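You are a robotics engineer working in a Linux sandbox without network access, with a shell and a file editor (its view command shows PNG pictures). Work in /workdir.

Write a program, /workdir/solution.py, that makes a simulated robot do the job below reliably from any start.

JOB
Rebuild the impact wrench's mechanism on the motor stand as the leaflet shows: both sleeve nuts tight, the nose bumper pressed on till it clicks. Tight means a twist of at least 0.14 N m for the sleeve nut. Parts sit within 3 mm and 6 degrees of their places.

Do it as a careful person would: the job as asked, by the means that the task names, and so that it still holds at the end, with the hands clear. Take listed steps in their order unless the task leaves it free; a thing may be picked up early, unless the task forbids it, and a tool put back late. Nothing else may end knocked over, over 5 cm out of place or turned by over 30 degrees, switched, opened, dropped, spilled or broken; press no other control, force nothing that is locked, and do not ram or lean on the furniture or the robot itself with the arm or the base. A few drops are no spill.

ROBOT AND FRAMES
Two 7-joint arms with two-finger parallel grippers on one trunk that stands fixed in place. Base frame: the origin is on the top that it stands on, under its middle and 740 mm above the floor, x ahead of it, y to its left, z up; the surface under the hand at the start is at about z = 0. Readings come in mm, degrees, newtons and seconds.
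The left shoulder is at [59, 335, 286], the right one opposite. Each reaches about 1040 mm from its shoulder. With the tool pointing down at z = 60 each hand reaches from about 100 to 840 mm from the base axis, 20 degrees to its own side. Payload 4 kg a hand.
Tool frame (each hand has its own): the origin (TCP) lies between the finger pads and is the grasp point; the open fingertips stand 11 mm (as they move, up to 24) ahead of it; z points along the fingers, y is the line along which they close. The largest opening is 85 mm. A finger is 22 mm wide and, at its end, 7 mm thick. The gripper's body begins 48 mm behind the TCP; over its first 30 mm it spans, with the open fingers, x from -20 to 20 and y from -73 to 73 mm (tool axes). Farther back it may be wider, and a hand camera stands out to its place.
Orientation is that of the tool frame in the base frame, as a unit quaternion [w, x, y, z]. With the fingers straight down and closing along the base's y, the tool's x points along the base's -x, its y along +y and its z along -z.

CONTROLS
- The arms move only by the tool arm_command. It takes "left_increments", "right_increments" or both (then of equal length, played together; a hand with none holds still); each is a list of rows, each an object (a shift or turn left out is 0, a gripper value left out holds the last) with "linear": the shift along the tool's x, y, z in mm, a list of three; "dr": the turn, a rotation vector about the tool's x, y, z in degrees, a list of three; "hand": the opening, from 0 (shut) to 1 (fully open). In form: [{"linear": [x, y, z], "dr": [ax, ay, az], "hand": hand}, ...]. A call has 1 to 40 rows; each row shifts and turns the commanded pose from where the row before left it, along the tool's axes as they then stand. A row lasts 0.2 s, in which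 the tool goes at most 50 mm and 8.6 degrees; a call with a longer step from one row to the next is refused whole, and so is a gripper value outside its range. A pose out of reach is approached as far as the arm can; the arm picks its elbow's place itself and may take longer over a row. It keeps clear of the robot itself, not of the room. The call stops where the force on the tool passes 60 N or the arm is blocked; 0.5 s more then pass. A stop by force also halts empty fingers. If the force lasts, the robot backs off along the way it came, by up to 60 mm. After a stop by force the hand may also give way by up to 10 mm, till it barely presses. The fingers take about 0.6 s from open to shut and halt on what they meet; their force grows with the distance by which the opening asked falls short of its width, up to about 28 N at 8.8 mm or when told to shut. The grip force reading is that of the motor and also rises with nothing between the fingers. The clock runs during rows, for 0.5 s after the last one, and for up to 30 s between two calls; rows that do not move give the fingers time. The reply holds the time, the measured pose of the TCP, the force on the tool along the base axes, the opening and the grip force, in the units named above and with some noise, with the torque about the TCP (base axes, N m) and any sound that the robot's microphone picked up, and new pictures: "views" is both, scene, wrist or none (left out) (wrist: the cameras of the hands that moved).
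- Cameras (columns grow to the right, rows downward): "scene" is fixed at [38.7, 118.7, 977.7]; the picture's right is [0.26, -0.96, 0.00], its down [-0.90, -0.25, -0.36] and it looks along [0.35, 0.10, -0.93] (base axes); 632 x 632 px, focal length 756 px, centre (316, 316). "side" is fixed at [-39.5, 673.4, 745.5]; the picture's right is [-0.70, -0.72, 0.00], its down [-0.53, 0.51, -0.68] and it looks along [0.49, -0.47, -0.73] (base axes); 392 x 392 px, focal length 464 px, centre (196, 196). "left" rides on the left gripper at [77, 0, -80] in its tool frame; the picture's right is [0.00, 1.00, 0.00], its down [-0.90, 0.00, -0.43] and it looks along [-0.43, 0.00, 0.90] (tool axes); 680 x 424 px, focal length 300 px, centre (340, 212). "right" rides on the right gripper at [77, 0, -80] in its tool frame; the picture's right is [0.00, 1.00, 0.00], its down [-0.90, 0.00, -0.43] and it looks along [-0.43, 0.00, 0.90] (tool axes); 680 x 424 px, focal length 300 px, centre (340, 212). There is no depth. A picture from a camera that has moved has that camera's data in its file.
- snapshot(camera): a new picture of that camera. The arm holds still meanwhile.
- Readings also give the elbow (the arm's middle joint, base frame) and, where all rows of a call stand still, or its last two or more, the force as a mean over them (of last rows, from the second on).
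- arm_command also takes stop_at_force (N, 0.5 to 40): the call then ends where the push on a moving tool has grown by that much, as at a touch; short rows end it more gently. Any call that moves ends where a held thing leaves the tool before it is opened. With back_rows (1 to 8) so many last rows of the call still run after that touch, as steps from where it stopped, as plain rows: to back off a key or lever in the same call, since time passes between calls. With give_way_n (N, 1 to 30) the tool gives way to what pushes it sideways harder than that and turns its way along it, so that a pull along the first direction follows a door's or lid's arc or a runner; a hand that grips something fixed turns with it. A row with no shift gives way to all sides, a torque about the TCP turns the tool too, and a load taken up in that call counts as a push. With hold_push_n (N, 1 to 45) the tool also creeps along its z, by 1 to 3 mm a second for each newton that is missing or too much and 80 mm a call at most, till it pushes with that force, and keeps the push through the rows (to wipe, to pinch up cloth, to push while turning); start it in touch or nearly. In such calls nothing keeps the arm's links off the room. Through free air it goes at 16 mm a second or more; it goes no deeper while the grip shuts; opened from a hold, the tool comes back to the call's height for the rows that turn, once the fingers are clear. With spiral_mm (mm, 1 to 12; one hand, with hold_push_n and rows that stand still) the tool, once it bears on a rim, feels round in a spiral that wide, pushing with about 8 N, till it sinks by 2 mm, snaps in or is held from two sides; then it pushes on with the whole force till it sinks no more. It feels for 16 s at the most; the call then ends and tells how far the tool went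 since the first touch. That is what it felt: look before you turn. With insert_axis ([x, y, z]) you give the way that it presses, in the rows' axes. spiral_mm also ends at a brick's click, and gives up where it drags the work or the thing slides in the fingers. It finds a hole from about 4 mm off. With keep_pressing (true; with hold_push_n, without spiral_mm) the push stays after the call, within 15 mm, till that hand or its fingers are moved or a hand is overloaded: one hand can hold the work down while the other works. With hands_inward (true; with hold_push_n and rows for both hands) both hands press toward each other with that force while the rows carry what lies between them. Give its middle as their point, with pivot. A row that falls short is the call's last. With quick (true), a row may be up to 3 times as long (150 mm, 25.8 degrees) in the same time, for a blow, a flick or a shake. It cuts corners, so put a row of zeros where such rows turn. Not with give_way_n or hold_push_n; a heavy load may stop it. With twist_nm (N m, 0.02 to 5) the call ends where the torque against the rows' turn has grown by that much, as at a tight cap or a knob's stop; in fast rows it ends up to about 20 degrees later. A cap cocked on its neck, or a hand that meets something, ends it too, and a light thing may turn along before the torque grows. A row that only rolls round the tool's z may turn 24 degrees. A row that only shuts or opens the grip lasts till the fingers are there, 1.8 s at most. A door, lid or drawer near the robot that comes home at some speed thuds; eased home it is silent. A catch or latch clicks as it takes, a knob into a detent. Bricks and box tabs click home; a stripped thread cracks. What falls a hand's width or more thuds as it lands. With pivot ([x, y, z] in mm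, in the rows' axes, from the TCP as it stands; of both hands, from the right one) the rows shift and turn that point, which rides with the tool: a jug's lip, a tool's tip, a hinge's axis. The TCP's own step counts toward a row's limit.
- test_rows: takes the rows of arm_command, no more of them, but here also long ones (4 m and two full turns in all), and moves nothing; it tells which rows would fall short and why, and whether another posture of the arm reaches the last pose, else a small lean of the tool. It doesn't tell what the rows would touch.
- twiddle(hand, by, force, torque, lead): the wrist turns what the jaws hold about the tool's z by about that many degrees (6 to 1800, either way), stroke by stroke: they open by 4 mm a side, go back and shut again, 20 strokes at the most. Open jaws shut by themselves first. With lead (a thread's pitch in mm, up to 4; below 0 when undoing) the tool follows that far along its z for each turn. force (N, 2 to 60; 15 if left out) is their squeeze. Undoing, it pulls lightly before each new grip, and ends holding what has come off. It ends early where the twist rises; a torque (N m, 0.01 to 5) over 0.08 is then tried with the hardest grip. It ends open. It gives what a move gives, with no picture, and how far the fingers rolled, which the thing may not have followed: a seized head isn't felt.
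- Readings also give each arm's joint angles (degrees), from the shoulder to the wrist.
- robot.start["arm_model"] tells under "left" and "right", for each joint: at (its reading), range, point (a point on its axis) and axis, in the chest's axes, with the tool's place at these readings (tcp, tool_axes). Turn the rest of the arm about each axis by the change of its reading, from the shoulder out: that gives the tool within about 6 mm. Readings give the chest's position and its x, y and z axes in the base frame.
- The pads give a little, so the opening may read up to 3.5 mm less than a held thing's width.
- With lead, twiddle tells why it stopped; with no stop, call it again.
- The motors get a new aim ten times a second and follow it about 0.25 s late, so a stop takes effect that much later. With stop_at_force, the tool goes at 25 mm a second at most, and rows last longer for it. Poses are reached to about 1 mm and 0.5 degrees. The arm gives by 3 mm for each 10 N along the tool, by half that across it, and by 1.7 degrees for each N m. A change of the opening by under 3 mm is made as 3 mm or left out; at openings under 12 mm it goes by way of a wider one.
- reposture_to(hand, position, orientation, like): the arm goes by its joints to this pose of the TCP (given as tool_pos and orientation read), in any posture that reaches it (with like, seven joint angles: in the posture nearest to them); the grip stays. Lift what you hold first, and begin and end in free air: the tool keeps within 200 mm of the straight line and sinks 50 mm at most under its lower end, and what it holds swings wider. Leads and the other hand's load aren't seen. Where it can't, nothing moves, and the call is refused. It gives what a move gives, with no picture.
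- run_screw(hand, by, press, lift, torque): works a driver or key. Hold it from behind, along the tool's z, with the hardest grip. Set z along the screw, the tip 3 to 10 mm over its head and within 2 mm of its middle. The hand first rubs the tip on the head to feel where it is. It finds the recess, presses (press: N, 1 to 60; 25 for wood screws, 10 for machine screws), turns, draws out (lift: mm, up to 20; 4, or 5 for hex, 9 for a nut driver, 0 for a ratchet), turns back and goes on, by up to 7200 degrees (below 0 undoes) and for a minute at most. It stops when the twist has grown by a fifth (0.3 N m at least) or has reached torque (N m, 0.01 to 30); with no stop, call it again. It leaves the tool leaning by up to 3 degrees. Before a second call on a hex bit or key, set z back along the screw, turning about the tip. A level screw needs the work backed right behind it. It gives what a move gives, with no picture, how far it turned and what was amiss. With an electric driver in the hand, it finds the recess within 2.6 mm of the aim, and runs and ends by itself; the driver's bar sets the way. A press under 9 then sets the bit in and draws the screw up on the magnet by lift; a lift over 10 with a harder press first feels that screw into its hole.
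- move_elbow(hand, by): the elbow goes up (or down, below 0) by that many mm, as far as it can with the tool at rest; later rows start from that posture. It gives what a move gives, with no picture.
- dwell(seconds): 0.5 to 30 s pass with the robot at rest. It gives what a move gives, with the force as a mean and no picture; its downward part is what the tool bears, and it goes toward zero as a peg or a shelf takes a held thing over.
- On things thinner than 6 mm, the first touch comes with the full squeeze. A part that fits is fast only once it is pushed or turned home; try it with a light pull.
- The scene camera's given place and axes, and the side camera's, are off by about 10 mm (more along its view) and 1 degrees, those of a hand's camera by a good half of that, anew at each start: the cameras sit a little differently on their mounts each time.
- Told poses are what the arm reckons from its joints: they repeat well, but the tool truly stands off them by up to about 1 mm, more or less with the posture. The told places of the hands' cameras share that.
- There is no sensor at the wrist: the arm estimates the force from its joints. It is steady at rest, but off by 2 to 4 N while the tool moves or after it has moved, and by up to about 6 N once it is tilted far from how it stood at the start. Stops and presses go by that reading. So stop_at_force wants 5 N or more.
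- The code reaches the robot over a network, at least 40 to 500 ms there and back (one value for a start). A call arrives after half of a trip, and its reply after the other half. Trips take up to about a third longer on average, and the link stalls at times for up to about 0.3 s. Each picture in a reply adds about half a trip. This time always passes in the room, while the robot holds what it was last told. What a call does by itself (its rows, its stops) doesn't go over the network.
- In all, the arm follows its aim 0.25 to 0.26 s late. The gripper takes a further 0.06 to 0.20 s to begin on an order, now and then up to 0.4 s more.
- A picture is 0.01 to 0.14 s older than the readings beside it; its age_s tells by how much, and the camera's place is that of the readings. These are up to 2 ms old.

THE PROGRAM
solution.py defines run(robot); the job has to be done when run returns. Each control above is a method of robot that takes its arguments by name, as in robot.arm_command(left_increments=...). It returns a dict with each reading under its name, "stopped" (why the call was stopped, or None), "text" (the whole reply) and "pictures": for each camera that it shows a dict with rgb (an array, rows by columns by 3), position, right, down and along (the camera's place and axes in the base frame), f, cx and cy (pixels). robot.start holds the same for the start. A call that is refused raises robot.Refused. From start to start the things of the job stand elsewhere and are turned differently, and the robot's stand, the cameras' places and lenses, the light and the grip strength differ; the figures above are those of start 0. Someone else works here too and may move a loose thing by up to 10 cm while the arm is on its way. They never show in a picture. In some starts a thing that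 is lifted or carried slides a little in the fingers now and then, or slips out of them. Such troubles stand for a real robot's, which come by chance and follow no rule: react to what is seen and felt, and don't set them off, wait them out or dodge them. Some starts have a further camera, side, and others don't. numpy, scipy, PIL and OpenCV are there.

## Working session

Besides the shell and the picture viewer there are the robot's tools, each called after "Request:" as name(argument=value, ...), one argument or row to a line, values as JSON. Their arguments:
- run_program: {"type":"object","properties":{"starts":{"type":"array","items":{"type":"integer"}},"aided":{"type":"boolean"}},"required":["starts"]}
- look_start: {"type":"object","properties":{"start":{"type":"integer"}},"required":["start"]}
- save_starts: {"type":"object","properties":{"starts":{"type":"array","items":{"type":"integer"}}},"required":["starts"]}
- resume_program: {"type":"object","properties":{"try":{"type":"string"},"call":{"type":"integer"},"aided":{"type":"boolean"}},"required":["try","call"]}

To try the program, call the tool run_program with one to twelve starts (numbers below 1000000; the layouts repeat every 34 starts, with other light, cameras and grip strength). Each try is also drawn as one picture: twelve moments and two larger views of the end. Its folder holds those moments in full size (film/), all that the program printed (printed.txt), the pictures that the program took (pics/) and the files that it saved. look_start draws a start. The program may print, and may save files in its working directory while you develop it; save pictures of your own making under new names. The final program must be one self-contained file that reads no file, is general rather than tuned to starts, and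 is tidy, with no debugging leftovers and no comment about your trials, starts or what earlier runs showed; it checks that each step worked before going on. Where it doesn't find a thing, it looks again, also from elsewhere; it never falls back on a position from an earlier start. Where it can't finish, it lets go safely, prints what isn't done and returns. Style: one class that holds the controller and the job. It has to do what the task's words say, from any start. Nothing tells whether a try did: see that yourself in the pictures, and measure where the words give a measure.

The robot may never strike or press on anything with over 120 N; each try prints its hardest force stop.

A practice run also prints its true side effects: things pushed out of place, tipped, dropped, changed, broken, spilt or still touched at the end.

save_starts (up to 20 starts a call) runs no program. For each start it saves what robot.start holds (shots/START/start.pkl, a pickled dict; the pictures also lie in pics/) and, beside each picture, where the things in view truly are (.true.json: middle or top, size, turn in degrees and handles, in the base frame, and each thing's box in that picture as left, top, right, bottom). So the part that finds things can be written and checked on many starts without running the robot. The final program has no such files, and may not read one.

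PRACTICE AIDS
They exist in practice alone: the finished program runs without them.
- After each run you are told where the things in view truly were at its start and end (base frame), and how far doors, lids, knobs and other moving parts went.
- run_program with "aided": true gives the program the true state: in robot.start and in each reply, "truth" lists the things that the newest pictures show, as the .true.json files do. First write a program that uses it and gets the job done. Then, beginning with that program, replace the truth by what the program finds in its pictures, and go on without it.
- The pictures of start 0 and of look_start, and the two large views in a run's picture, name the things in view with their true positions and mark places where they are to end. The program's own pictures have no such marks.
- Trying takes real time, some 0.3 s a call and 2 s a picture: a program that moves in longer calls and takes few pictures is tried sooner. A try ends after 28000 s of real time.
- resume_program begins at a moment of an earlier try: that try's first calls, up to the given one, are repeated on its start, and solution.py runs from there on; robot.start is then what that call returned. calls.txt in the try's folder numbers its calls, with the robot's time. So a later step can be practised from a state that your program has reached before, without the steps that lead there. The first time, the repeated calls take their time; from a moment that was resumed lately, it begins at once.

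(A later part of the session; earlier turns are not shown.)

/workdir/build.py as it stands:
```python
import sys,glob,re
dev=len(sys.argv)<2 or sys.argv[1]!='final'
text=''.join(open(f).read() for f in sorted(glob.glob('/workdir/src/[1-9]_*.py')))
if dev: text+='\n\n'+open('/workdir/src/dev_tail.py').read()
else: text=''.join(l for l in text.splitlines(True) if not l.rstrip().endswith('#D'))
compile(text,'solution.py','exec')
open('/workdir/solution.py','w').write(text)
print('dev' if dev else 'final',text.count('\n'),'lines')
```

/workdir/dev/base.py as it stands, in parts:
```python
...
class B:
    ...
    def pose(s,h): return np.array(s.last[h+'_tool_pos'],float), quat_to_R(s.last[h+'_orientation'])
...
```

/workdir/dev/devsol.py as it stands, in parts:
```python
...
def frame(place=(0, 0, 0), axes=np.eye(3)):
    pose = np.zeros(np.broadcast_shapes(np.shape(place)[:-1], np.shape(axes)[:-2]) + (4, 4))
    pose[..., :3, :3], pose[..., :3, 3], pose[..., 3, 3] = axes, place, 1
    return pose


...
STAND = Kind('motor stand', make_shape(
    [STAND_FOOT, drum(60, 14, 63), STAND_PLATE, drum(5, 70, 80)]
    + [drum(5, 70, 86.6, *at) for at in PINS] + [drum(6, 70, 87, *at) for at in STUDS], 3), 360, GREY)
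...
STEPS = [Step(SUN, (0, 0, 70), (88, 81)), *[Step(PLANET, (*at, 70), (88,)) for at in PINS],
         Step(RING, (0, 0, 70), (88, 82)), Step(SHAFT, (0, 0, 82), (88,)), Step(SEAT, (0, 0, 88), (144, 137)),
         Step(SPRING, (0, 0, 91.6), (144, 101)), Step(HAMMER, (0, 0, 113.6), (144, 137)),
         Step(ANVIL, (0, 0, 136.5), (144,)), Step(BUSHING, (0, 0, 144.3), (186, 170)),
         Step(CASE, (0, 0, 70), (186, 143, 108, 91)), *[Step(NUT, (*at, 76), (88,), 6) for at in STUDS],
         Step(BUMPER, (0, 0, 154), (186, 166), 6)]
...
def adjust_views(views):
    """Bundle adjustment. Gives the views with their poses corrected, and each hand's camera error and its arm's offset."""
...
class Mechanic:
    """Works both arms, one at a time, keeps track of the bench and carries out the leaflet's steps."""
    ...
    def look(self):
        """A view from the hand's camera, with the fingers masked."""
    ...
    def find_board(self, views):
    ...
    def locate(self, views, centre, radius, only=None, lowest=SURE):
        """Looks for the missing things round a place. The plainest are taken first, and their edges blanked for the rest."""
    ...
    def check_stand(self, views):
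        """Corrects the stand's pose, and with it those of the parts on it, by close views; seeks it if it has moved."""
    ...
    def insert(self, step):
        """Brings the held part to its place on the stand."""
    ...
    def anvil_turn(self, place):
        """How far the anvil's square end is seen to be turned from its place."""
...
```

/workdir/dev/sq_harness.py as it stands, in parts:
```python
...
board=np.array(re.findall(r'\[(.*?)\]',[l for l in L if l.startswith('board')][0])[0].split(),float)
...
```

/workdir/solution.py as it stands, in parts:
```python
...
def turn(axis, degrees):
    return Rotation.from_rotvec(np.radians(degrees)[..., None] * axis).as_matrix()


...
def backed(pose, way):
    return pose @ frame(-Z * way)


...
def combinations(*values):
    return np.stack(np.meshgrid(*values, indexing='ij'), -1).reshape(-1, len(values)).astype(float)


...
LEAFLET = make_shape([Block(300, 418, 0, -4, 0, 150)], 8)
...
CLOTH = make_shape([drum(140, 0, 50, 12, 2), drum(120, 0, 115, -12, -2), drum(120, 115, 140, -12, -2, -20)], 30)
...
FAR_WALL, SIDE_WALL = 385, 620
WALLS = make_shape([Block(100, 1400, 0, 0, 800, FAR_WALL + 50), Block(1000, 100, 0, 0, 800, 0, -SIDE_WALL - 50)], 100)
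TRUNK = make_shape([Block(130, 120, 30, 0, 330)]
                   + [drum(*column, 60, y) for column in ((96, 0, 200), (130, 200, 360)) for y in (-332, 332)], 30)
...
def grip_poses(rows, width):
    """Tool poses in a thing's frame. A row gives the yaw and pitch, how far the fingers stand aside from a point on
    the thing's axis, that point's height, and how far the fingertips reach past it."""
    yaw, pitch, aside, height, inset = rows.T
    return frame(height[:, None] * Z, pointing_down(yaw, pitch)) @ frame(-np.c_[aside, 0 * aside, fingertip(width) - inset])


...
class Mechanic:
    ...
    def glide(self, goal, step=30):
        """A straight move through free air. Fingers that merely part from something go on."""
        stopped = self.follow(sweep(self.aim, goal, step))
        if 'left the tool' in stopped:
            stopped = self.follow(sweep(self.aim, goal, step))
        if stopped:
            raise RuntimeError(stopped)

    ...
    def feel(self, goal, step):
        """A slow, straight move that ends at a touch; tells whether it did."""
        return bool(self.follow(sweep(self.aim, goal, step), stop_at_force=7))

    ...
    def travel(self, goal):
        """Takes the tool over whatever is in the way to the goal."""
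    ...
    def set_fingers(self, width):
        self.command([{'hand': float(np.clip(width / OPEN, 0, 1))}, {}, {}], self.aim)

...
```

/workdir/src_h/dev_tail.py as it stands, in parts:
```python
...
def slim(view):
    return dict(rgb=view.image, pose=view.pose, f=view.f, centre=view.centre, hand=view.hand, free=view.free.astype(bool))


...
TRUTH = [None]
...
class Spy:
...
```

Request:
run_program(
  starts=[681,1020,1024,1027,1033,1035,1036,1038,1040,1041,1043,1046],
)

```text
start 681: the program ran to its end; ended at 1710 s after 677 calls; force stops 0; side effects: none; picture: runs/047_start681/film.png
truly, at the start (base frame, mm): motor stand middle [285.0, 88.0, 57.0], turned -19.0 degrees; sun gear middle [314.0, 395.0, 18.0], turned -174.0 degrees; planet gear middle [276.0, 437.0, 6.0], turned -47.0 degrees; planet gear middle [161.0, 254.0, 6.0], turned -115.0 degrees; planet gear middle [268.0, 303.0, 18.0], turned 96.0 degrees; ring gear middle [308.0, 209.0, 18.0], turned -90.0 degrees; cam shaft middle [347.0, 306.0, 43.0], turned -18.0 degrees; spring seat middle [233.0, 236.0, 19.0], turned -108.0 degrees; hammer spring middle [408.0, 5.0, 23.0], turned 38.0 degrees; impact hammer middle [420.0, 279.0, 26.0], turned -16.0 degrees; square drive anvil middle [138.0, -186.0, 25.0], turned -28.0 degrees; bronze bushing middle [192.0, -71.0, 18.0], turned 159.0 degrees; hammer case middle [416.0, -106.0, 60.0], turned 73.0 degrees; sleeve nut middle [308.0, -76.0, 55.0], turned -90.0 degrees; sleeve nut middle [308.0, -146.0, 55.0], turned -90.0 degrees; nose bumper middle [196.0, -300.0, 17.0], turned -4.0 degrees
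truly, at the end (base frame, mm): motor stand middle [285.0, 88.0, 57.0], turned -19.0 degrees; sun gear middle [285.0, 88.0, 88.0], turned -12.0 degrees; planet gear middle [295.0, 77.0, 88.0], turned 54.0 degrees; planet gear middle [271.0, 85.0, 88.0], turned -114.0 degrees; planet gear middle [290.0, 102.0, 88.0], turned 38.0 degrees; ring gear middle [285.0, 88.0, 88.0], turned -154.0 degrees; cam shaft middle [285.0, 88.0, 125.0], turned -19.0 degrees; spring seat middle [285.0, 89.0, 106.0], turned -3.0 degrees; hammer spring middle [286.0, 89.0, 115.0], turned -46.0 degrees; impact hammer middle [285.0, 89.0, 140.0], turned 162.0 degrees; square drive anvil middle [285.0, 88.0, 172.0], turned -20.0 degrees; bronze bushing middle [285.0, 88.0, 161.0], turned 156.0 degrees; hammer case middle [285.0, 88.0, 130.0], turned -18.0 degrees; sleeve nut middle [241.0, 103.0, 131.0], turned -144.0 degrees; sleeve nut middle [329.0, 73.0, 131.0], turned -10.0 degrees; nose bumper middle [285.0, 88.0, 173.0], turned 169.0 degrees
cam shaft: it will not go on
nose bumper: it slipped out of the fingers
Done.

start 1020: the program ran to its end; ended at 1327 s after 571 calls; force stops 0; side effects: none; picture: runs/047_start1020/film.png
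truly, at the start (base frame, mm): motor stand middle [369.0, 150.0, 57.0], turned 170.0 degrees; sun gear middle [279.0, 449.0, 18.0], turned 45.0 degrees; planet gear middle [146.0, 383.0, 6.0], turned -17.0 degrees; planet gear middle [295.0, 245.0, 18.0], turned -115.0 degrees; planet gear middle [238.0, 343.0, 18.0], turned 1.0 degrees; ring gear middle [360.0, 290.0, 18.0], turned 136.0 degrees; cam shaft middle [399.0, 377.0, 43.0], turned 25.0 degrees; spring seat middle [264.0, 394.0, 19.0], turned -150.0 degrees; hammer spring middle [466.0, 340.0, 23.0], turned -104.0 degrees; impact hammer middle [533.0, 419.0, 14.0], turned -106.0 degrees; square drive anvil middle [238.0, -116.0, 37.0], turned -170.0 degrees; bronze bushing middle [213.0, -4.0, 13.0], turned -95.0 degrees; hammer case middle [446.0, -26.0, 60.0], turned -90.0 degrees; sleeve nut middle [358.0, 24.0, 55.0], turned -90.0 degrees; sleeve nut middle [358.0, -46.0, 55.0], turned -90.0 degrees; nose bumper middle [305.0, -7.0, 19.0], turned -138.0 degrees
truly, at the end (base frame, mm): motor stand middle [369.0, 150.0, 57.0], turned 169.0 degrees; planet gear middle [358.0, 159.0, 88.0], turned -118.0 degrees; planet gear middle [383.0, 155.0, 88.0], turned 166.0 degrees; planet gear middle [367.0, 136.0, 88.0], turned 179.0 degrees; ring gear middle [370.0, 150.0, 88.0], turned 95.0 degrees; cam shaft middle [370.0, 150.0, 125.0], turned 169.0 degrees; spring seat middle [370.0, 150.0, 106.0], turned 173.0 degrees; hammer spring middle [370.0, 150.0, 115.0], turned -22.0 degrees; impact hammer middle [370.0, 150.0, 140.0], turned 170.0 degrees; square drive anvil middle [369.0, 150.0, 172.0], turned 169.0 degrees; bronze bushing middle [369.0, 150.0, 161.0], turned -64.0 degrees; hammer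 case middle [369.0, 150.0, 130.0], turned -11.0 degrees; sleeve nut middle [414.0, 141.0, 131.0], turned -123.0 degrees; sleeve nut middle [324.0, 158.0, 131.0], turned 31.0 degrees; nose bumper middle [369.0, 150.0, 173.0], turned -177.0 degrees
planet gear: it slipped out of the fingers
spring seat: it slipped out of the fingers
hammer spring: it slipped out of the fingers
Done.

start 1024: the program ran to its end; ended at 1262 s after 485 calls; force stops 0; side effects: none; picture: runs/047_start1024/film.png
truly, at the start (base frame, mm): motor stand middle [381.0, 164.0, 57.0], turned -90.0 degrees; sun gear middle [310.0, 534.0, 6.0], turned 20.0 degrees; planet gear middle [318.0, 478.0, 18.0], turned -150.0 degrees; planet gear middle [156.0, 452.0, 6.0], turned 68.0 degrees; planet gear middle [376.0, 488.0, 18.0], turned 66.0 degrees; ring gear middle [483.0, 114.0, 18.0], turned -166.0 degrees; cam shaft middle [389.0, 328.0, 43.0], turned 141.0 degrees; spring seat middle [269.0, 238.0, 19.0], turned 114.0 degrees; hammer spring middle [482.0, 204.0, 23.0], turned -13.0 degrees; impact hammer middle [456.0, 414.0, 26.0], turned -131.0 degrees; square drive anvil middle [197.0, -15.0, 25.0], turned -121.0 degrees; bronze bushing middle [260.0, -110.0, 18.0], turned 81.0 degrees; hammer case middle [446.0, -6.0, 60.0], turned -172.0 degrees; sleeve nut middle [358.0, 24.0, 55.0], turned -90.0 degrees; sleeve nut middle [358.0, -46.0, 55.0], turned -90.0 degrees; nose bumper middle [166.0, 51.0, 7.0], turned -137.0 degrees
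truly, at the end (base frame, mm): motor stand middle [381.0, 164.0, 57.0], turned -90.0 degrees; planet gear middle [395.0, 164.0, 88.0], turned 117.0 degrees; planet gear middle [374.0, 151.0, 88.0], turned 8.0 degrees; planet gear middle [374.0, 177.0, 88.0], turned -93.0 degrees; ring gear middle [381.0, 164.0, 88.0], turned 154.0 degrees; cam shaft middle [382.0, 164.0, 125.0], turned 30.0 degrees; spring seat middle [382.0, 164.0, 106.0], turned 148.0 degrees; hammer spring middle [383.0, 164.0, 115.0], turned -14.0 degrees; impact hammer middle [382.0, 164.0, 140.0], turned -90.0 degrees; square drive anvil middle [382.0, 164.0, 172.0], turned -91.0 degrees; bronze bushing middle [382.0, 164.0, 161.0], turned -163.0 degrees; hammer case middle [382.0, 164.0, 130.0], turned -90.0 degrees; sleeve nut middle [381.0, 210.0, 131.0], turned 159.0 degrees; sleeve nut middle [381.0, 118.0, 131.0], turned -42.0 degrees; nose bumper middle [382.0, 164.0, 173.0], turned 146.0 degrees
Done.

start 1027: the program ran to its end; ended at 1183 s after 555 calls; force stops 0; side effects: none; picture: runs/047_start1027/film.png
truly, at the start (base frame, mm): motor stand middle [356.0, 143.0, 57.0], turned -2.0 degrees; sun gear middle [287.0, 232.0, 18.0], turned -85.0 degrees; planet gear middle [145.0, 328.0, 6.0], turned 112.0 degrees; planet gear middle [247.0, 395.0, 18.0], turned -171.0 degrees; planet gear middle [325.0, 450.0, 18.0], turned -7.0 degrees; ring gear middle [329.0, 298.0, 18.0], turned 50.0 degrees; cam shaft middle [387.0, 388.0, 43.0], turned -66.0 degrees; spring seat middle [236.0, 456.0, 19.0], turned 150.0 degrees; hammer spring middle [466.0, 268.0, 23.0], turned 31.0 degrees; impact hammer middle [477.0, 369.0, 26.0], turned -155.0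 degrees; square drive anvil middle [190.0, 24.0, 10.0], turned -113.0 degrees; bronze bushing middle [255.0, -136.0, 18.0], turned 141.0 degrees; hammer case middle [444.0, 12.0, 60.0], turned -13.0 degrees; sleeve nut middle [360.0, 17.0, 55.0], turned -90.0 degrees; sleeve nut middle [360.0, -53.0, 55.0], turned -90.0 degrees; nose bumper middle [301.0, 34.0, 19.0], turned -174.0 degrees
truly, at the end (base frame, mm): motor stand middle [356.0, 144.0, 57.0], turned -1.0 degrees; sun gear middle [356.0, 144.0, 88.0], turned 174.0 degrees; planet gear middle [368.0, 136.0, 88.0], turned -99.0 degrees; planet gear middle [343.0, 137.0, 88.0], turned 118.0 degrees; planet gear middle [356.0, 158.0, 88.0], turned 162.0 degrees; ring gear middle [356.0, 144.0, 88.0], turned 84.0 degrees; cam shaft middle [356.0, 144.0, 125.0], turned -1.0 degrees; spring seat middle [356.0, 144.0, 106.0], turned 85.0 degrees; hammer spring middle [357.0, 144.0, 115.0], turned 73.0 degrees; impact hammer middle [356.0, 144.0, 140.0], turned 178.0 degrees; square drive anvil middle [356.0, 145.0, 172.0], turned -2.0 degrees; hammer case middle [356.0, 144.0, 130.0], turned 179.0 degrees; sleeve nut middle [310.0, 145.0, 131.0], turned -118.0 degrees; sleeve nut middle [402.0, 142.0, 131.0], turned 96.0 degrees; nose bumper middle [356.0, 144.0, 173.0], turned 88.0 degrees
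Done.

start 1033: the program ran to its end; ended at 1105 s after 478 calls; force stops 0; side effects: none; picture: runs/047_start1033/film.png
truly, at the start (base frame, mm): motor stand middle [396.0, -38.0, 57.0], turned -84.0 degrees; sun gear middle [300.0, 259.0, 18.0], turned -151.0 degrees; planet gear middle [191.0, 165.0, 6.0], turned 125.0 degrees; planet gear middle [353.0, 338.0, 6.0], turned -42.0 degrees; planet gear middle [271.0, 26.0, 18.0], turned -138.0 degrees; ring gear middle [358.0, 109.0, 18.0], turned -90.0 degrees; cam shaft middle [358.0, 199.0, 43.0], turned -90.0 degrees; spring seat middle [119.0, 140.0, 7.0], turned 7.0 degrees; hammer spring middle [422.0, 116.0, 23.0], turned 147.0 degrees; impact hammer middle [423.0, 207.0, 26.0], turned 24.0 degrees; square drive anvil middle [260.0, -129.0, 37.0], turned -46.0 degrees; bronze bushing middle [301.0, -71.0, 18.0], turned 64.0 degrees; hammer case middle [446.0, -226.0, 60.0], turned -90.0 degrees; sleeve nut middle [358.0, -176.0, 55.0], turned -90.0 degrees; sleeve nut middle [358.0, -246.0, 55.0], turned -90.0 degrees; nose bumper middle [309.0, -402.0, 16.0], turned -164.0 degrees
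truly, at the end (base frame, mm): motor stand middle [396.0, -38.0, 57.0], turned -84.0 degrees; planet gear middle [391.0, -51.0, 88.0], turned 118.0 degrees; planet gear middle [411.0, -36.0, 88.0], turned -179.0 degrees; ring gear middle [397.0, -37.0, 88.0], turned 161.0 degrees; cam shaft middle [397.0, -38.0, 125.0], turned 156.0 degrees; spring seat middle [397.0, -38.0, 106.0], turned 139.0 degrees; hammer spring middle [397.0, -38.0, 115.0], turned 102.0 degrees; impact hammer middle [397.0, -38.0, 140.0], turned -84.0 degrees; square drive anvil middle [397.0, -38.0, 172.0], turned 97.0 degrees; bronze bushing middle [397.0, -38.0, 161.0], turned 71.0 degrees; hammer case middle [397.0, -38.0, 130.0], turned -84.0 degrees; sleeve nut middle [392.0, 8.0, 131.0], turned 13.0 degrees; sleeve nut middle [401.0, -84.0, 131.0], turned 13.0 degrees; nose bumper middle [397.0, -38.0, 173.0], turned -126.0 degrees
sun gear: the fingers did not close on it
Done.

start 1035: the program ran to its end; ended at 1453 s after 614 calls; force stops 0; side effects: none; picture: runs/047_start1035/film.png
truly, at the start (base frame, mm): motor stand middle [399.0, 129.0, 57.0], turned -171.0 degrees; sun gear middle [234.0, 362.0, 18.0], turned 110.0 degrees; planet gear middle [257.0, 253.0, 18.0], turned -104.0 degrees; planet gear middle [327.0, 537.0, 6.0], turned 127.0 degrees; planet gear middle [281.0, 304.0, 18.0], turned -125.0 degrees; ring gear middle [358.0, 309.0, 18.0], turned -90.0 degrees; cam shaft middle [335.0, 385.0, 43.0], turned 52.0 degrees; spring seat middle [377.0, 520.0, 19.0], turned -4.0 degrees; hammer spring middle [418.0, 294.0, 23.0], turned 20.0 degrees; impact hammer middle [473.0, 381.0, 26.0], turned 63.0 degrees; square drive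 anvil middle [341.0, -104.0, 37.0], turned 91.0 degrees; bronze bushing middle [286.0, 30.0, 18.0], turned -83.0 degrees; hammer case middle [446.0, -26.0, 60.0], turned -90.0 degrees; sleeve nut middle [358.0, 24.0, 55.0], turned -90.0 degrees; sleeve nut middle [358.0, -46.0, 55.0], turned -90.0 degrees; nose bumper middle [130.0, 85.0, 7.0], turned -45.0 degrees
truly, at the end (base frame, mm): motor stand middle [399.0, 129.0, 57.0], turned -171.0 degrees; sun gear middle [399.0, 129.0, 88.0], turned 5.0 degrees; planet gear middle [401.0, 114.0, 88.0], turned 85.0 degrees; planet gear middle [386.0, 134.0, 88.0], turned -147.0 degrees; planet gear middle [410.0, 138.0, 88.0], turned -158.0 degrees; ring gear middle [399.0, 129.0, 88.0], turned 168.0 degrees; cam shaft middle [399.0, 129.0, 125.0], turned 69.0 degrees; spring seat middle [400.0, 128.0, 106.0], turned -31.0 degrees; hammer spring middle [401.0, 128.0, 115.0], turned 60.0 degrees; impact hammer middle [399.0, 128.0, 140.0], turned 10.0 degrees; square drive anvil middle [399.0, 129.0, 172.0], turned 8.0 degrees; bronze bushing middle [399.0, 129.0, 161.0], turned 176.0 degrees; hammer case middle [399.0, 128.0, 130.0], turned 9.0 degrees; sleeve nut middle [445.0, 136.0, 131.0], turned -51.0 degrees; sleeve nut middle [354.0, 122.0, 131.0], turned 134.0 degrees; nose bumper middle [399.0, 128.0, 173.0], turned 152.0 degrees
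planet gear: it slipped out of the fingers
spring seat: it slipped out of the fingers
hammer case: it will not go on
Not done: the anvil's end is not seen

start 1036: the program ran to its end; ended at 1296 s after 507 calls; force stops 0; side effects: none; picture: runs/047_start1036/film.png
truly, at the start (base frame, mm): motor stand middle [310.0, 138.0, 57.0], turned 103.0 degrees; sun gear middle [241.0, 323.0, 18.0], turned -89.0 degrees; planet gear middle [215.0, 171.0, 18.0], turned 40.0 degrees; planet gear middle [262.0, 356.0, 18.0], turned -116.0 degrees; planet gear middle [162.0, 352.0, 6.0], turned 156.0 degrees; ring gear middle [308.0, 259.0, 18.0], turned -90.0 degrees; cam shaft middle [308.0, 349.0, 43.0], turned -90.0 degrees; spring seat middle [276.0, 464.0, 19.0], turned 80.0 degrees; hammer spring middle [423.0, 295.0, 23.0], turned -81.0 degrees; impact hammer middle [401.0, 349.0, 26.0], turned -90.0 degrees; square drive anvil middle [202.0, -86.0, 37.0], turned -118.0 degrees; bronze bushing middle [167.0, 69.0, 12.0], turned -108.0 degrees; hammer case middle [396.0, -76.0, 60.0], turned -90.0 degrees; sleeve nut middle [308.0, -26.0, 55.0], turned -90.0 degrees; sleeve nut middle [308.0, -96.0, 55.0], turned -90.0 degrees; nose bumper middle [160.0, -146.0, 13.0], turned -69.0 degrees
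truly, at the end (base frame, mm): motor stand middle [310.0, 138.0, 57.0], turned 103.0 degrees; sun gear middle [310.0, 138.0, 88.0], turned -36.0 degrees; planet gear middle [296.0, 135.0, 88.0], turned -164.0 degrees; planet gear middle [315.0, 152.0, 88.0], turned 56.0 degrees; planet gear middle [320.0, 128.0, 88.0], turned 108.0 degrees; ring gear middle [310.0, 139.0, 88.0], turned -53.0 degrees; cam shaft middle [310.0, 139.0, 125.0], turned -137.0 degrees; spring seat middle [311.0, 138.0, 106.0], turned -131.0 degrees; hammer spring middle [311.0, 138.0, 115.0], turned -63.0 degrees; impact hammer middle [311.0, 138.0, 140.0], turned -78.0 degrees; square drive anvil middle [311.0, 138.0, 172.0], turned -78.0 degrees; bronze bushing middle [311.0, 138.0, 161.0], turned -18.0 degrees; hammer case middle [311.0, 139.0, 130.0], turned -77.0 degrees; sleeve nut middle [320.0, 93.0, 131.0], turned 111.0 degrees; sleeve nut middle [300.0, 183.0, 131.0], turned -27.0 degrees; nose bumper middle [311.0, 139.0, 173.0], turned -147.0 degrees
Done.

start 1038: the program ran to its end; ended at 1487 s after 574 calls; force stops 0; side effects: none; picture: runs/047_start1038/film.png
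truly, at the start (base frame, mm): motor stand middle [381.0, 114.0, 57.0], turned -90.0 degrees; sun gear middle [278.0, 393.0, 18.0], turned -155.0 degrees; planet gear middle [275.0, 240.0, 18.0], turned -28.0 degrees; planet gear middle [169.0, 359.0, 6.0], turned -129.0 degrees; planet gear middle [295.0, 187.0, 18.0], turned -142.0 degrees; ring gear middle [479.0, 54.0, 18.0], turned -97.0 degrees; cam shaft middle [435.0, 366.0, 43.0], turned 132.0 degrees; spring seat middle [306.0, 484.0, 14.0], turned 144.0 degrees; hammer spring middle [487.0, 281.0, 23.0], turned -55.0 degrees; impact hammer middle [411.0, 284.0, 26.0], turned -122.0 degrees; square drive anvil middle [227.0, -16.0, 37.0], turned -14.0 degrees; bronze bushing middle [309.0, -79.0, 18.0], turned -118.0 degrees; hammer case middle [446.0, -76.0, 60.0], turned -90.0 degrees; sleeve nut middle [358.0, -26.0, 55.0], turned -90.0 degrees; sleeve nut middle [358.0, -96.0, 55.0], turned -90.0 degrees; nose bumper middle [161.0, 57.0, 7.0], turned 44.0 degrees
truly, at the end (base frame, mm): motor stand middle [381.0, 114.0, 57.0], turned -90.0 degrees; planet gear middle [396.0, 114.0, 88.0], turned 51.0 degrees; ring gear middle [382.0, 114.0, 88.0], turned 179.0 degrees; cam shaft middle [381.0, 114.0, 125.0], turned 31.0 degrees; spring seat middle [381.0, 114.0, 106.0], turned -115.0 degrees; hammer spring middle [382.0, 115.0, 115.0], turned 159.0 degrees; impact hammer middle [382.0, 114.0, 140.0], turned -90.0 degrees; square drive anvil middle [382.0, 114.0, 172.0], turned 91.0 degrees; bronze bushing middle [382.0, 114.0, 161.0], turned 129.0 degrees; hammer case middle [381.0, 114.0, 130.0], turned -90.0 degrees; sleeve nut middle [381.0, 160.0, 131.0], turned -43.0 degrees; sleeve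 nut middle [381.0, 68.0, 131.0], turned -142.0 degrees; nose bumper middle [381.0, 114.0, 173.0], turned -5.0 degrees
bronze bushing: it slipped out of the fingers
nose bumper: it slipped out of the fingers
Done.

start 1040: the program ran to its end; ended at 1117 s after 467 calls; force stops 0; side effects: none; picture: runs/047_start1040/film.png
truly, at the start (base frame, mm): motor stand middle [381.0, 164.0, 57.0], turned -90.0 degrees; sun gear middle [341.0, 519.0, 18.0], turned 67.0 degrees; planet gear middle [162.0, 383.0, 6.0], turned 79.0 degrees; planet gear middle [375.0, 539.0, 6.0], turned 34.0 degrees; planet gear middle [319.0, 467.0, 18.0], turned -15.0 degrees; ring gear middle [358.0, 309.0, 18.0], turned -90.0 degrees; cam shaft middle [443.0, 328.0, 43.0], turned -163.0 degrees; spring seat middle [219.0, 418.0, 16.0], turned 117.0 degrees; hammer spring middle [545.0, 407.0, 11.0], turned -18.0 degrees; impact hammer middle [465.0, 414.0, 26.0], turned -66.0 degrees; square drive anvil middle [248.0, 93.0, 37.0], turned -81.0 degrees; bronze bushing middle [150.0, 102.0, 6.0], turned 72.0 degrees; hammer case middle [446.0, -26.0, 60.0], turned -90.0 degrees; sleeve nut middle [358.0, 24.0, 55.0], turned -90.0 degrees; sleeve nut middle [358.0, -46.0, 55.0], turned -90.0 degrees; nose bumper middle [241.0, -43.0, 19.0], turned 92.0 degrees
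truly, at the end (base frame, mm): motor stand middle [381.0, 164.0, 57.0], turned -90.0 degrees; planet gear middle [374.0, 177.0, 88.0], turned 88.0 degrees; planet gear middle [374.0, 152.0, 88.0], turned -174.0 degrees; planet gear middle [396.0, 164.0, 88.0], turned -115.0 degrees; ring gear middle [381.0, 164.0, 88.0], turned 79.0 degrees; cam shaft middle [381.0, 165.0, 125.0], turned -90.0 degrees; spring seat middle [381.0, 165.0, 106.0], turned 130.0 degrees; hammer spring middle [381.0, 166.0, 115.0], turned -173.0 degrees; impact hammer middle [381.0, 165.0, 140.0], turned 90.0 degrees; square drive anvil middle [382.0, 164.0, 172.0], turned 90.0 degrees; bronze bushing middle [382.0, 164.0, 161.0], turned 142.0 degrees; hammer case middle [382.0, 164.0, 130.0], turned 90.0 degrees; sleeve nut middle [381.0, 210.0, 131.0], turned 156.0 degrees; sleeve nut middle [381.0, 118.0, 131.0], turned -172.0 degrees; nose bumper middle [382.0, 164.0, 173.0], turned -101.0 degrees
Done.

start 1041: the program ran to its end; ended at 1215 s after 493 calls; force stops 0; side effects: none; picture: runs/047_start1041/film.png
truly, at the start (base frame, mm): motor stand middle [381.0, -136.0, 57.0], turned -90.0 degrees; sun gear middle [269.0, 56.0, 18.0], turned 98.0 degrees; planet gear middle [172.0, 25.0, 6.0], turned 80.0 degrees; planet gear middle [262.0, -42.0, 18.0], turned -17.0 degrees; planet gear middle [214.0, 144.0, 6.0], turned -77.0 degrees; ring gear middle [356.0, 21.0, 18.0], turned 52.0 degrees; cam shaft middle [376.0, 99.0, 43.0], turned 94.0 degrees; spring seat middle [341.0, 195.0, 19.0], turned -112.0 degrees; hammer spring middle [481.0, -182.0, 23.0], turned 47.0 degrees; impact hammer middle [459.0, 76.0, 26.0], turned -55.0 degrees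; square drive anvil middle [342.0, -448.0, 37.0], turned 7.0 degrees; bronze bushing middle [244.0, -297.0, 18.0], turned 124.0 degrees; hammer case middle [445.0, -286.0, 60.0], turned -118.0 degrees; sleeve nut middle [358.0, -276.0, 55.0], turned -90.0 degrees; sleeve nut middle [358.0, -346.0, 55.0], turned -90.0 degrees; nose bumper middle [221.0, -473.0, 16.0], turned 49.0 degrees
truly, at the end (base frame, mm): motor stand middle [381.0, -136.0, 57.0], turned -90.0 degrees; sun gear middle [381.0, -136.0, 88.0], turned -60.0 degrees; planet gear middle [374.0, -123.0, 88.0], turned 63.0 degrees; planet gear middle [396.0, -136.0, 88.0], turned 4.0 degrees; planet gear middle [374.0, -148.0, 88.0], turned 143.0 degrees; ring gear middle [382.0, -136.0, 88.0], turned -167.0 degrees; cam shaft middle [382.0, -136.0, 125.0], turned -90.0 degrees; spring seat middle [381.0, -136.0, 106.0], turned 133.0 degrees; hammer spring middle [381.0, -137.0, 115.0], turned 135.0 degrees; impact hammer middle [382.0, -136.0, 140.0], turned 91.0 degrees; square drive anvil middle [381.0, -136.0, 172.0], turned -90.0 degrees; bronze bushing middle [381.0, -137.0, 161.0], turned -156.0 degrees; hammer case middle [381.0, -137.0, 130.0], turned -90.0 degrees; sleeve nut middle [381.0, -90.0, 131.0], turned 4.0 degrees; sleeve nut middle [381.0, -182.0, 131.0], turned 129.0 degrees; nose bumper middle [381.0, -137.0, 173.0], turned -103.0 degrees
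Done.

start 1043: the program ran to its end; ended at 1304 s after 545 calls; force stops 0; side effects: none; picture: runs/047_start1043/film.png
truly, at the start (base frame, mm): motor stand middle [381.0, -36.0, 57.0], turned -90.0 degrees; sun gear middle [163.0, 143.0, 6.0], turned 178.0 degrees; planet gear middle [267.0, 190.0, 18.0], turned 72.0 degrees; planet gear middle [370.0, 339.0, 6.0], turned 22.0 degrees; planet gear middle [340.0, 333.0, 8.0], turned -1.0 degrees; ring gear middle [405.0, 114.0, 18.0], turned 173.0 degrees; cam shaft middle [442.0, 214.0, 43.0], turned 153.0 degrees; spring seat middle [84.0, 139.0, 7.0], turned -94.0 degrees; hammer spring middle [479.0, -68.0, 23.0], turned -158.0 degrees; impact hammer middle [474.0, 58.0, 26.0], turned 87.0 degrees; square drive anvil middle [289.0, -79.0, 37.0], turned 32.0 degrees; bronze bushing middle [299.0, -142.0, 18.0], turned 180.0 degrees; hammer case middle [446.0, -226.0, 60.0], turned -90.0 degrees; sleeve nut middle [358.0, -176.0, 55.0], turned -90.0 degrees; sleeve nut middle [358.0, -246.0, 55.0], turned -90.0 degrees; nose bumper middle [220.0, -350.0, 16.0], turned 165.0 degrees
truly, at the end (base frame, mm): motor stand middle [381.0, -36.0, 57.0], turned -90.0 degrees; planet gear middle [374.0, -49.0, 88.0], turned -160.0 degrees; ring gear middle [382.0, -36.0, 88.0], turned 13.0 degrees; cam shaft middle [382.0, -36.0, 125.0], turned 30.0 degrees; spring seat middle [382.0, -35.0, 106.0], turned -59.0 degrees; hammer spring middle [382.0, -35.0, 115.0], turned 162.0 degrees; impact hammer middle [382.0, -36.0, 140.0], turned -90.0 degrees; square drive anvil middle [381.0, -36.0, 172.0], turned -90.0 degrees; bronze bushing middle [382.0, -36.0, 161.0], turned -109.0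 degrees; hammer case middle [382.0, -36.0, 130.0], turned 90.0 degrees; sleeve nut middle [381.0, 10.0, 131.0], turned -45.0 degrees; sleeve nut middle [381.0, -82.0, 131.0], turned -174.0 degrees; nose bumper middle [382.0, -36.0, 173.0], turned 72.0 degrees
nose bumper: it slipped out of the fingers
Done.

start 1046: the program ran to its end; ended at 1404 s after 527 calls; force stops 0; side effects: none; picture: runs/047_start1046/film.png
truly, at the start (base frame, mm): motor stand middle [367.0, 33.0, 57.0], turned 1.0 degrees; sun gear middle [293.0, 240.0, 18.0], turned -96.0 degrees; planet gear middle [299.0, 149.0, 18.0], turned -161.0 degrees; planet gear middle [213.0, 258.0, 6.0], turned -141.0 degrees; planet gear middle [323.0, 354.0, 18.0], turned -62.0 degrees; ring gear middle [394.0, 203.0, 18.0], turned -174.0 degrees; cam shaft middle [388.0, 281.0, 43.0], turned 15.0 degrees; spring seat middle [382.0, 438.0, 13.0], turned 99.0 degrees; hammer spring middle [445.0, 144.0, 23.0], turned 91.0 degrees; impact hammer middle [490.0, 284.0, 26.0], turned -83.0 degrees; square drive anvil middle [365.0, -330.0, 11.0], turned 8.0 degrees; bronze bushing middle [303.0, -153.0, 18.0], turned -70.0 degrees; hammer case middle [435.0, -118.0, 60.0], turned 71.0 degrees; sleeve nut middle [358.0, -76.0, 55.0], turned -90.0 degrees; sleeve nut middle [358.0, -146.0, 55.0], turned -90.0 degrees; nose bumper middle [116.0, -42.0, 7.0], turned 177.0 degrees
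truly, at the end (base frame, mm): motor stand middle [367.0, 33.0, 57.0], turned 1.0 degrees; planet gear middle [367.0, 48.0, 88.0], turned -170.0 degrees; planet gear middle [355.0, 26.0, 88.0], turned -47.0 degrees; planet gear middle [380.0, 26.0, 88.0], turned 169.0 degrees; ring gear middle [368.0, 33.0, 88.0], turned 62.0 degrees; cam shaft middle [367.0, 33.0, 125.0], turned 1.0 degrees; spring seat middle [368.0, 34.0, 106.0], turned -131.0 degrees; hammer spring middle [368.0, 34.0, 115.0], turned 96.0 degrees; impact hammer middle [367.0, 33.0, 140.0], turned -179.0 degrees; square drive anvil middle [367.0, 33.0, 172.0], turned 1.0 degrees; bronze bushing middle [367.0, 33.0, 161.0], turned 20.0 degrees; hammer case middle [367.0, 33.0, 130.0], turned 1.0 degrees; sleeve nut middle [321.0, 32.0, 131.0], turned -145.0 degrees; sleeve nut middle [413.0, 34.0, 131.0], turned -53.0 degrees; nose bumper middle [367.0, 33.0, 173.0], turned 112.0 degrees
Done.
```

```bash
cd /workdir && cat dev/onstand.py && ls runs/047_start1035/pics/*.png | tail -4 && tail -12 runs/047_start1035/calls.txt; cat dev/sq.py | head -50
```

```text
import sys,glob,json,numpy as np,cv2
rows=[]
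for a in sys.argv[1:]:
    run,x,y=a.split(','); c=np.array([float(x),float(y)])
    fs=sorted(glob.glob(f'/workdir/runs/{run}/pics/*.json'),key=lambda f:int(f.split('/')[-1].split('_')[0]))[28:]
    J=[json.load(open(f)) for f in fs]
    def tcp(j):
        R=np.c_[j['right'],j['down'],j['along']]; return np.array(j['position'])+R@[0,35.1,105.3]
    near=[np.linalg.norm(tcp(j)[:2]-c)<22 for j in J]
    last=[k for k in range(len(J)) if near[k] and (k+1==len(J) or not near[k+1])]
    ims=[]
    for k in last:
        j=J[k]; t=tcp(j); p=np.r_[c,t[2]-68]-j['position']; d=p@j['along']
        u=np.array([p@j['right'],p@j['down']])/d*j['f']+[j['cx'],j['cy']]; s=110/(2*33*j['f']/d)
        im=cv2.warpAffine(cv2.imread(fs[k][:-4]+'png'),np.array([[s,0,55-s*u[0]],[0,s,55-s*u[1]]]),(110,110),flags=cv2.INTER_AREA)
        ims.append((255*(im/255.)**.7).astype(np.uint8))
    ims=(ims+[np.zeros((110,110,3),np.uint8)]*17)[:17]; r=np.hstack(ims); cv2.putText(r,run[-3:],(2,12),0,.45,(0,255,255),1); rows.append(r)
cv2.imwrite('/workdir/pics/m.png',np.vstack(rows))
runs/047_start1035/pics/645_right.png
runs/047_start1035/pics/652_right.png
runs/047_start1035/pics/659_right.png
runs/047_start1035/pics/666_right.png
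603 1436.0 s arm_command
604 1436.3 s snapshot
605 1437.4 s arm_command
606 1439.7 s arm_command
607 1441.5 s arm_command
608 1442.4 s arm_command
609 1444.2 s arm_command
610 1445.1 s arm_command
611 1445.4 s snapshot
612 1446.7 s arm_command
613 1449.8 s reposture_to
614 1452.8 s reposture_to
import sys,pickle,glob,os
os.chdir('/tmp'); sys.path.insert(0,'/workdir')
import numpy as np
from solution import *
true={68:1,72:0,75:0,81:0,83:1,91:1,128:1,96:0,98:11,99:-1,101:0,100:2,89:4}
data=[]
for st,t in true.items():
    d=sorted(glob.glob(f'/workdir/runs/0[34]*_start{st}'))[-1]
    D=pickle.load(open(sorted(glob.glob(d+'/*_sits.pk'))[-1],'rb')); v=D['view']
    data.append((t,make_view(np.float32(v['rgb'])/255,v['pose'],v['f'],v['centre'],v['hand'],np.float32(v['free'])),D['others'][0][1]))
for side,top,h in [(12.4,10,47.5),(12.4,10.5,47.5),(12.4,11,47.5),(12.4,10.5,48),(12.4,10.5,47),(0,10,0),(0,10.5,0),(0,11,0),(0,11.5,0),(12.7,10.7,48)]:
    sh=make_shape([Block(side,side,0,33,h),Block(top,top,0,h,49)] if side else [Block(top,top,0,48.7,49)],.8)
    E=[];Sh=[];O=[]
    for t,view,stand in data:
        pose0=stand@frame((0,0,136.5))
        poses=nudged(pose0,combinations([-1,0,1],[-1,0,1],[0],[0],[0],range(-45,45,3)),pose0[:3,3])
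        p=poses[likeness(sh,poses,[view]).argmax()]
        p,share=fit(sh,p,[view],[1,1,.5,.1,.1,6],(2,1.5,1,1),[(CASE.shape,stand@frame((0,0,70)))])
        dd=difference(inverse(stand)@p,frame((0,0,136.5)))
        E.append(dd[5]-t);Sh.append(share);O.append(norm(dd[:2]))
    print(side,top,h,np.round(E,1),'rms',np.sqrt(np.mean(np.square(E))).round(2),'share',np.mean(Sh).round(2),np.min(Sh).round(2),'off',np.mean(O).round(1))
```

```bash
cd /workdir && python3 - <<'E'
import cv2,numpy as np,glob
ims=[]
for s in (1035,1033,1036,1040):
    f=sorted(glob.glob(f'runs/047_start{s}/pics/*.png'),key=lambda f:int(f.split('/')[-1].split('_')[0]))[-1]
    im=cv2.imread(f); ims.append(cv2.resize(im[140:320,250:430],None,fx=2.2,fy=2.2,interpolation=cv2.INTER_CUBIC))
cv2.imwrite('pics/a.png',np.hstack(ims))
E
python3 dev/onstand.py 047_start1020,369,150 047_start1024,381,164 047_start1027,356,144 047_start1033,396,-38 047_start1038,381,114 047_start1040,381,164 047_start1043,381,-36 047_start1046,367,33
```

```text
(no output)
```

View /workdir/pics/a.png

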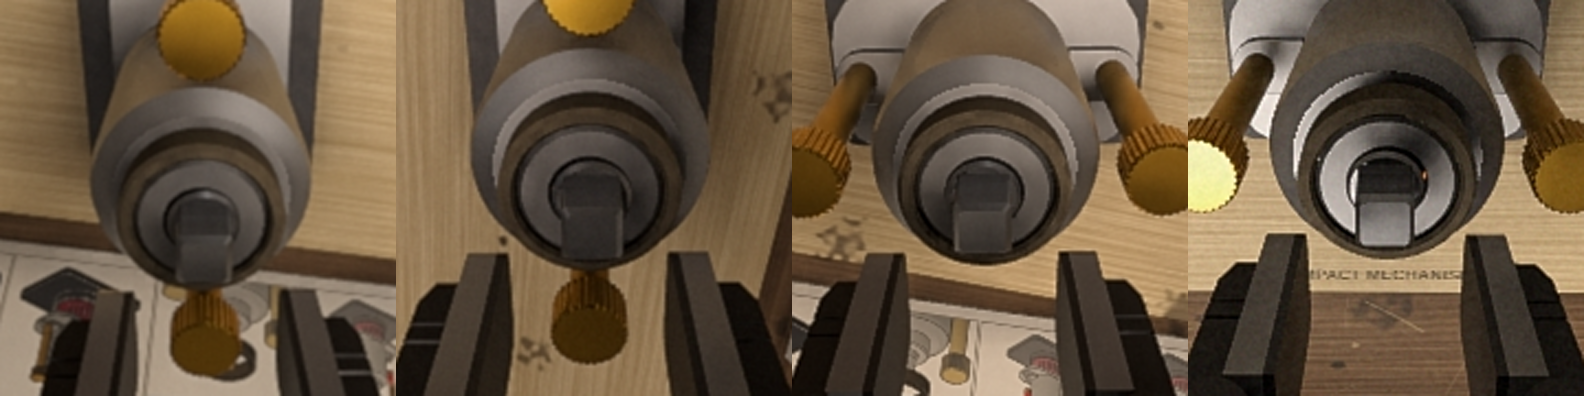

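View /workdir/pics/m.png

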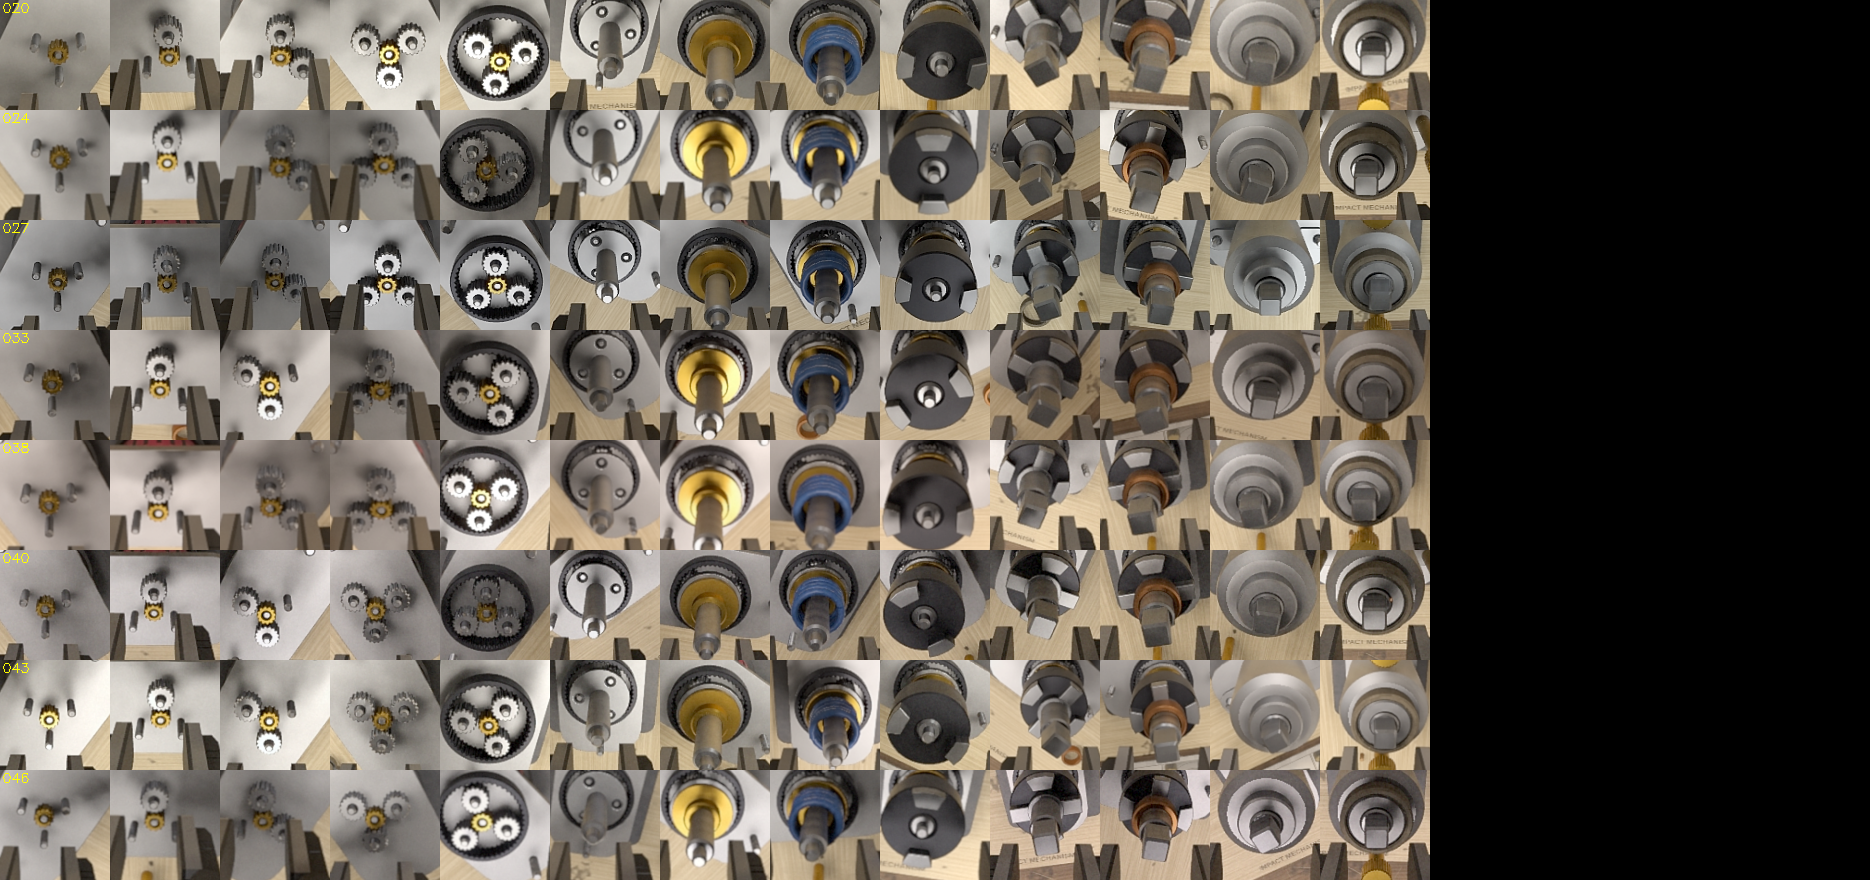

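```bash
cd /workdir && cat dev/sq_harness.py && cat > dev/sq2.py <<'E'
import sys,glob,json,time,os,pickle
sys.path.insert(0,'/workdir/dev'); os.chdir('/tmp/w')
import numpy as np
from PIL import Image
import devsol as S
from devsol import *
start=pickle.load(open(sorted(glob.glob('/workdir/shots/*/start.pkl'))[0],'rb'))
class R:
    Refused=KeyError
    def snapshot(s,camera): return {'pictures':{camera:s.p}}
for RUN in sys.argv[1:]:
    S.LOG=open('/dev/null','w')
    r=R(); r.start=dict(start)
    j=Mechanic(r)
    files=sorted(glob.glob(f'/workdir/runs/{RUN}/pics/*.json'))
    def load(f):
        r.p=json.load(open(f)); r.p['rgb']=np.array(Image.open(f[:-4]+'png').convert('RGB')); j.hand=f.split('_')[-1][:-5]; return j.look()
    V=[load(f) for f in files[4:28]]
    V,j.errors=adjust_views(V)
    j.find_board(V)
    j.locate(V,j.board[:2,3],480,STAND)
    j.built=[SimpleNamespace(kind=s.kind,pose=j.stand.pose@frame(s.place)) for s in STEPS]
    S.LOG=sys.stdout
    j.reading['left_width']=j.reading['right_width']=28
    print(RUN)
    j.check_stand([load(files[-3]),load(files[-2])])
    pickle.dump(dict(errors=j.errors,board=j.board,hues=j.hues,stand=j.stand.pose,fix=[p for _,p in j.fixtures],hand=j.hand),open(f'/tmp/w/{RUN}.pk','wb'))
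    load(files[-1])
    try: j.anvil_turn(j.built[9].pose)
    except RuntimeError as e: print(e)
E
python3 dev/sq2.py 047_start1035 047_start1033 047_start1036 047_start1038 047_start1043 047_start1027 | grep -v pic
```

```text
import sys,glob,pickle,re,numpy as np,subprocess
d=glob.glob('/workdir/runs/'+sys.argv[1])[0]
L=open(d+'/log.txt').read().splitlines()
cal=[l for l in L if l.startswith('calibration')][0]; sink=float(cal.split()[2])
errs=[np.array(x.split(),float) for x in re.findall(r'\[(.*?)\]',cal)]
board=np.array(re.findall(r'\[(.*?)\]',[l for l in L if l.startswith('board')][0])[0].split(),float)
D=pickle.load(open(sorted(glob.glob(d+'/*_sits.pk'))[-1],'rb'))
subprocess.run(['python3','/workdir/build.py'])
open('/workdir/solution.py','a').write(f'''

def run(robot):
    j = Mechanic(Spy(robot))
    errs = np.array({[e.tolist() for e in errs]}) * ([1] * 3 + [1e-3] * 3 + [1] * 3)
    j.errors = {{h: (small_move(e[:6]), frame(e[6:] + Z * {sink})) for h, e in zip(SIDE, errs)}}
    j.hand = {D['view']['hand']!r}; j.aim = j.tool(); j.board = frame({board.tolist()})
    for arm in j.arms.values(): arm.wall = j.board[1, 3] - SIDE_WALL
    j.stand = SimpleNamespace(kind=STAND, pose=np.array({D['others'][0][1].tolist()}))
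    j.built = [SimpleNamespace(kind=s.kind, pose=j.stand.pose @ frame(s.place)) for s in STEPS]
    j.square_anvil(); j.let_go(); j.park()
''')
047_start1035
stand [ 0.12 -0.05 -0.   -0.   -0.    0.07] 0.56
anvil turn [ 0.02 -0.67  0.04  0.   -0.   -8.83] 0.14
the anvil's end is not seen
047_start1033
stand [ 0.29 -0.09 -0.   -0.   -0.    0.07] 0.57
anvil turn [ 0.29  0.05 -0.01  0.    0.    0.07] 0.25
047_start1036
stand [ 0.65  0.11 -0.   -0.01  0.   -0.11] 0.66
anvil turn [-0.13 -0.49 -0.01  0.   -0.   -0.62] 0.44
047_start1038
stand [ 0.33 -0.05 -0.    0.   -0.    0.07] 0.6
anvil turn [ 0.2   0.24 -0.04 -0.   -0.    2.65] 0.38
047_start1043
stand [ 0.07 -0.23 -0.    0.   -0.   -0.06] 0.57
anvil turn [ 0.89  0.41  0.1  -0.    0.   -1.77] 0.33
047_start1027
stand [ 0.12  0.43 -0.    0.    0.    0.21] 0.62
anvil turn [-1.05  0.14 -0.01 -0.    0.   -3.73] 0.29
```

```bash
cd /workdir && cat > dev/sq_h2.py <<'E'
import sys,pickle,subprocess,numpy as np
st=pickle.load(open(f'/tmp/w/{sys.argv[1]}.pk','rb'))
subprocess.run(['python3','/workdir/build.py'])
body=open(sys.argv[2]).read()
open('/workdir/solution.py','a').write(f'''

def run(robot):
    j = Mechanic(Spy(robot))
    j.errors = {{h: (np.array(a), np.array(b)) for h, (a, b) in { {h:(a.tolist(),b.tolist()) for h,(a,b) in st['errors'].items()} }.items()}}
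    j.hand = {st['hand']!r}; j.aim = j.tool(); j.board = np.array({st['board'].tolist()})
    j.fixtures = list(zip([TRUNK, WALLS, LEAFLET, CLOTH], np.array({[p.tolist() for p in st['fix']]})))
    for arm in j.arms.values(): arm.wall = j.board[1, 3] - SIDE_WALL
    j.stand = SimpleNamespace(kind=STAND, pose=np.array({st['stand'].tolist()}))
    j.built = [SimpleNamespace(kind=s.kind, pose=j.stand.pose @ frame(s.place)) for s in STEPS]
'''+body)
E
cat > dev/body_collect.txt <<'E'
    place = j.built[9].pose
    tools = place @ grip_poses(combinations(range(0, 360, 90), [0], [0], [37], [0]), 12.4)
    slack = j.slack(backed(tools, 30)); print(slack)
    tool = tools[slack.argmax()]; data = []; now = 0
    for goal in (0, 6, -9, 22):
        j.set_fingers(28)
        if goal != now:
            grip = tool @ frame(axes=turn(Z, -float(now)))
            j.travel(backed(grip, 30)); j.feel(grip, 3); j.set_fingers(0)
            j.glide(tool @ frame(axes=turn(Z, -float(goal)))); j.set_fingers(28); j.glide(backed(j.aim, 30)); now = goal
        views = []
        for t in tools[slack > 3]:
            j.travel(backed(t, 30)); views.append(slim(j.look()))
        tr = {t['name']: t.get('yaw', t.get('turn')) for t in TRUTH[0] if 'anvil' in t['name'] or 'stand' in t['name']}
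        print(goal, tr); data.append((tr, views, place))
    pickle.dump(data, open('sqdata.pk', 'wb'))
E
python3 dev/sq_h2.py 047_start1035 dev/body_collect.txt; for s in 1033 1027 1043 1038; do grep snapshot runs/047_start$s/calls.txt | tail -2 | tr '\n' ' '; echo $s; done
```

```text
dev 1767 lines
461 1074.1 s snapshot 475 1097.7 s snapshot 1033
541 1159.0 s snapshot 552 1175.8 s snapshot 1027
531 1278.8 s snapshot 542 1296.7 s snapshot 1043
560 1457.7 s snapshot 571 1478.2 s snapshot 1038
```

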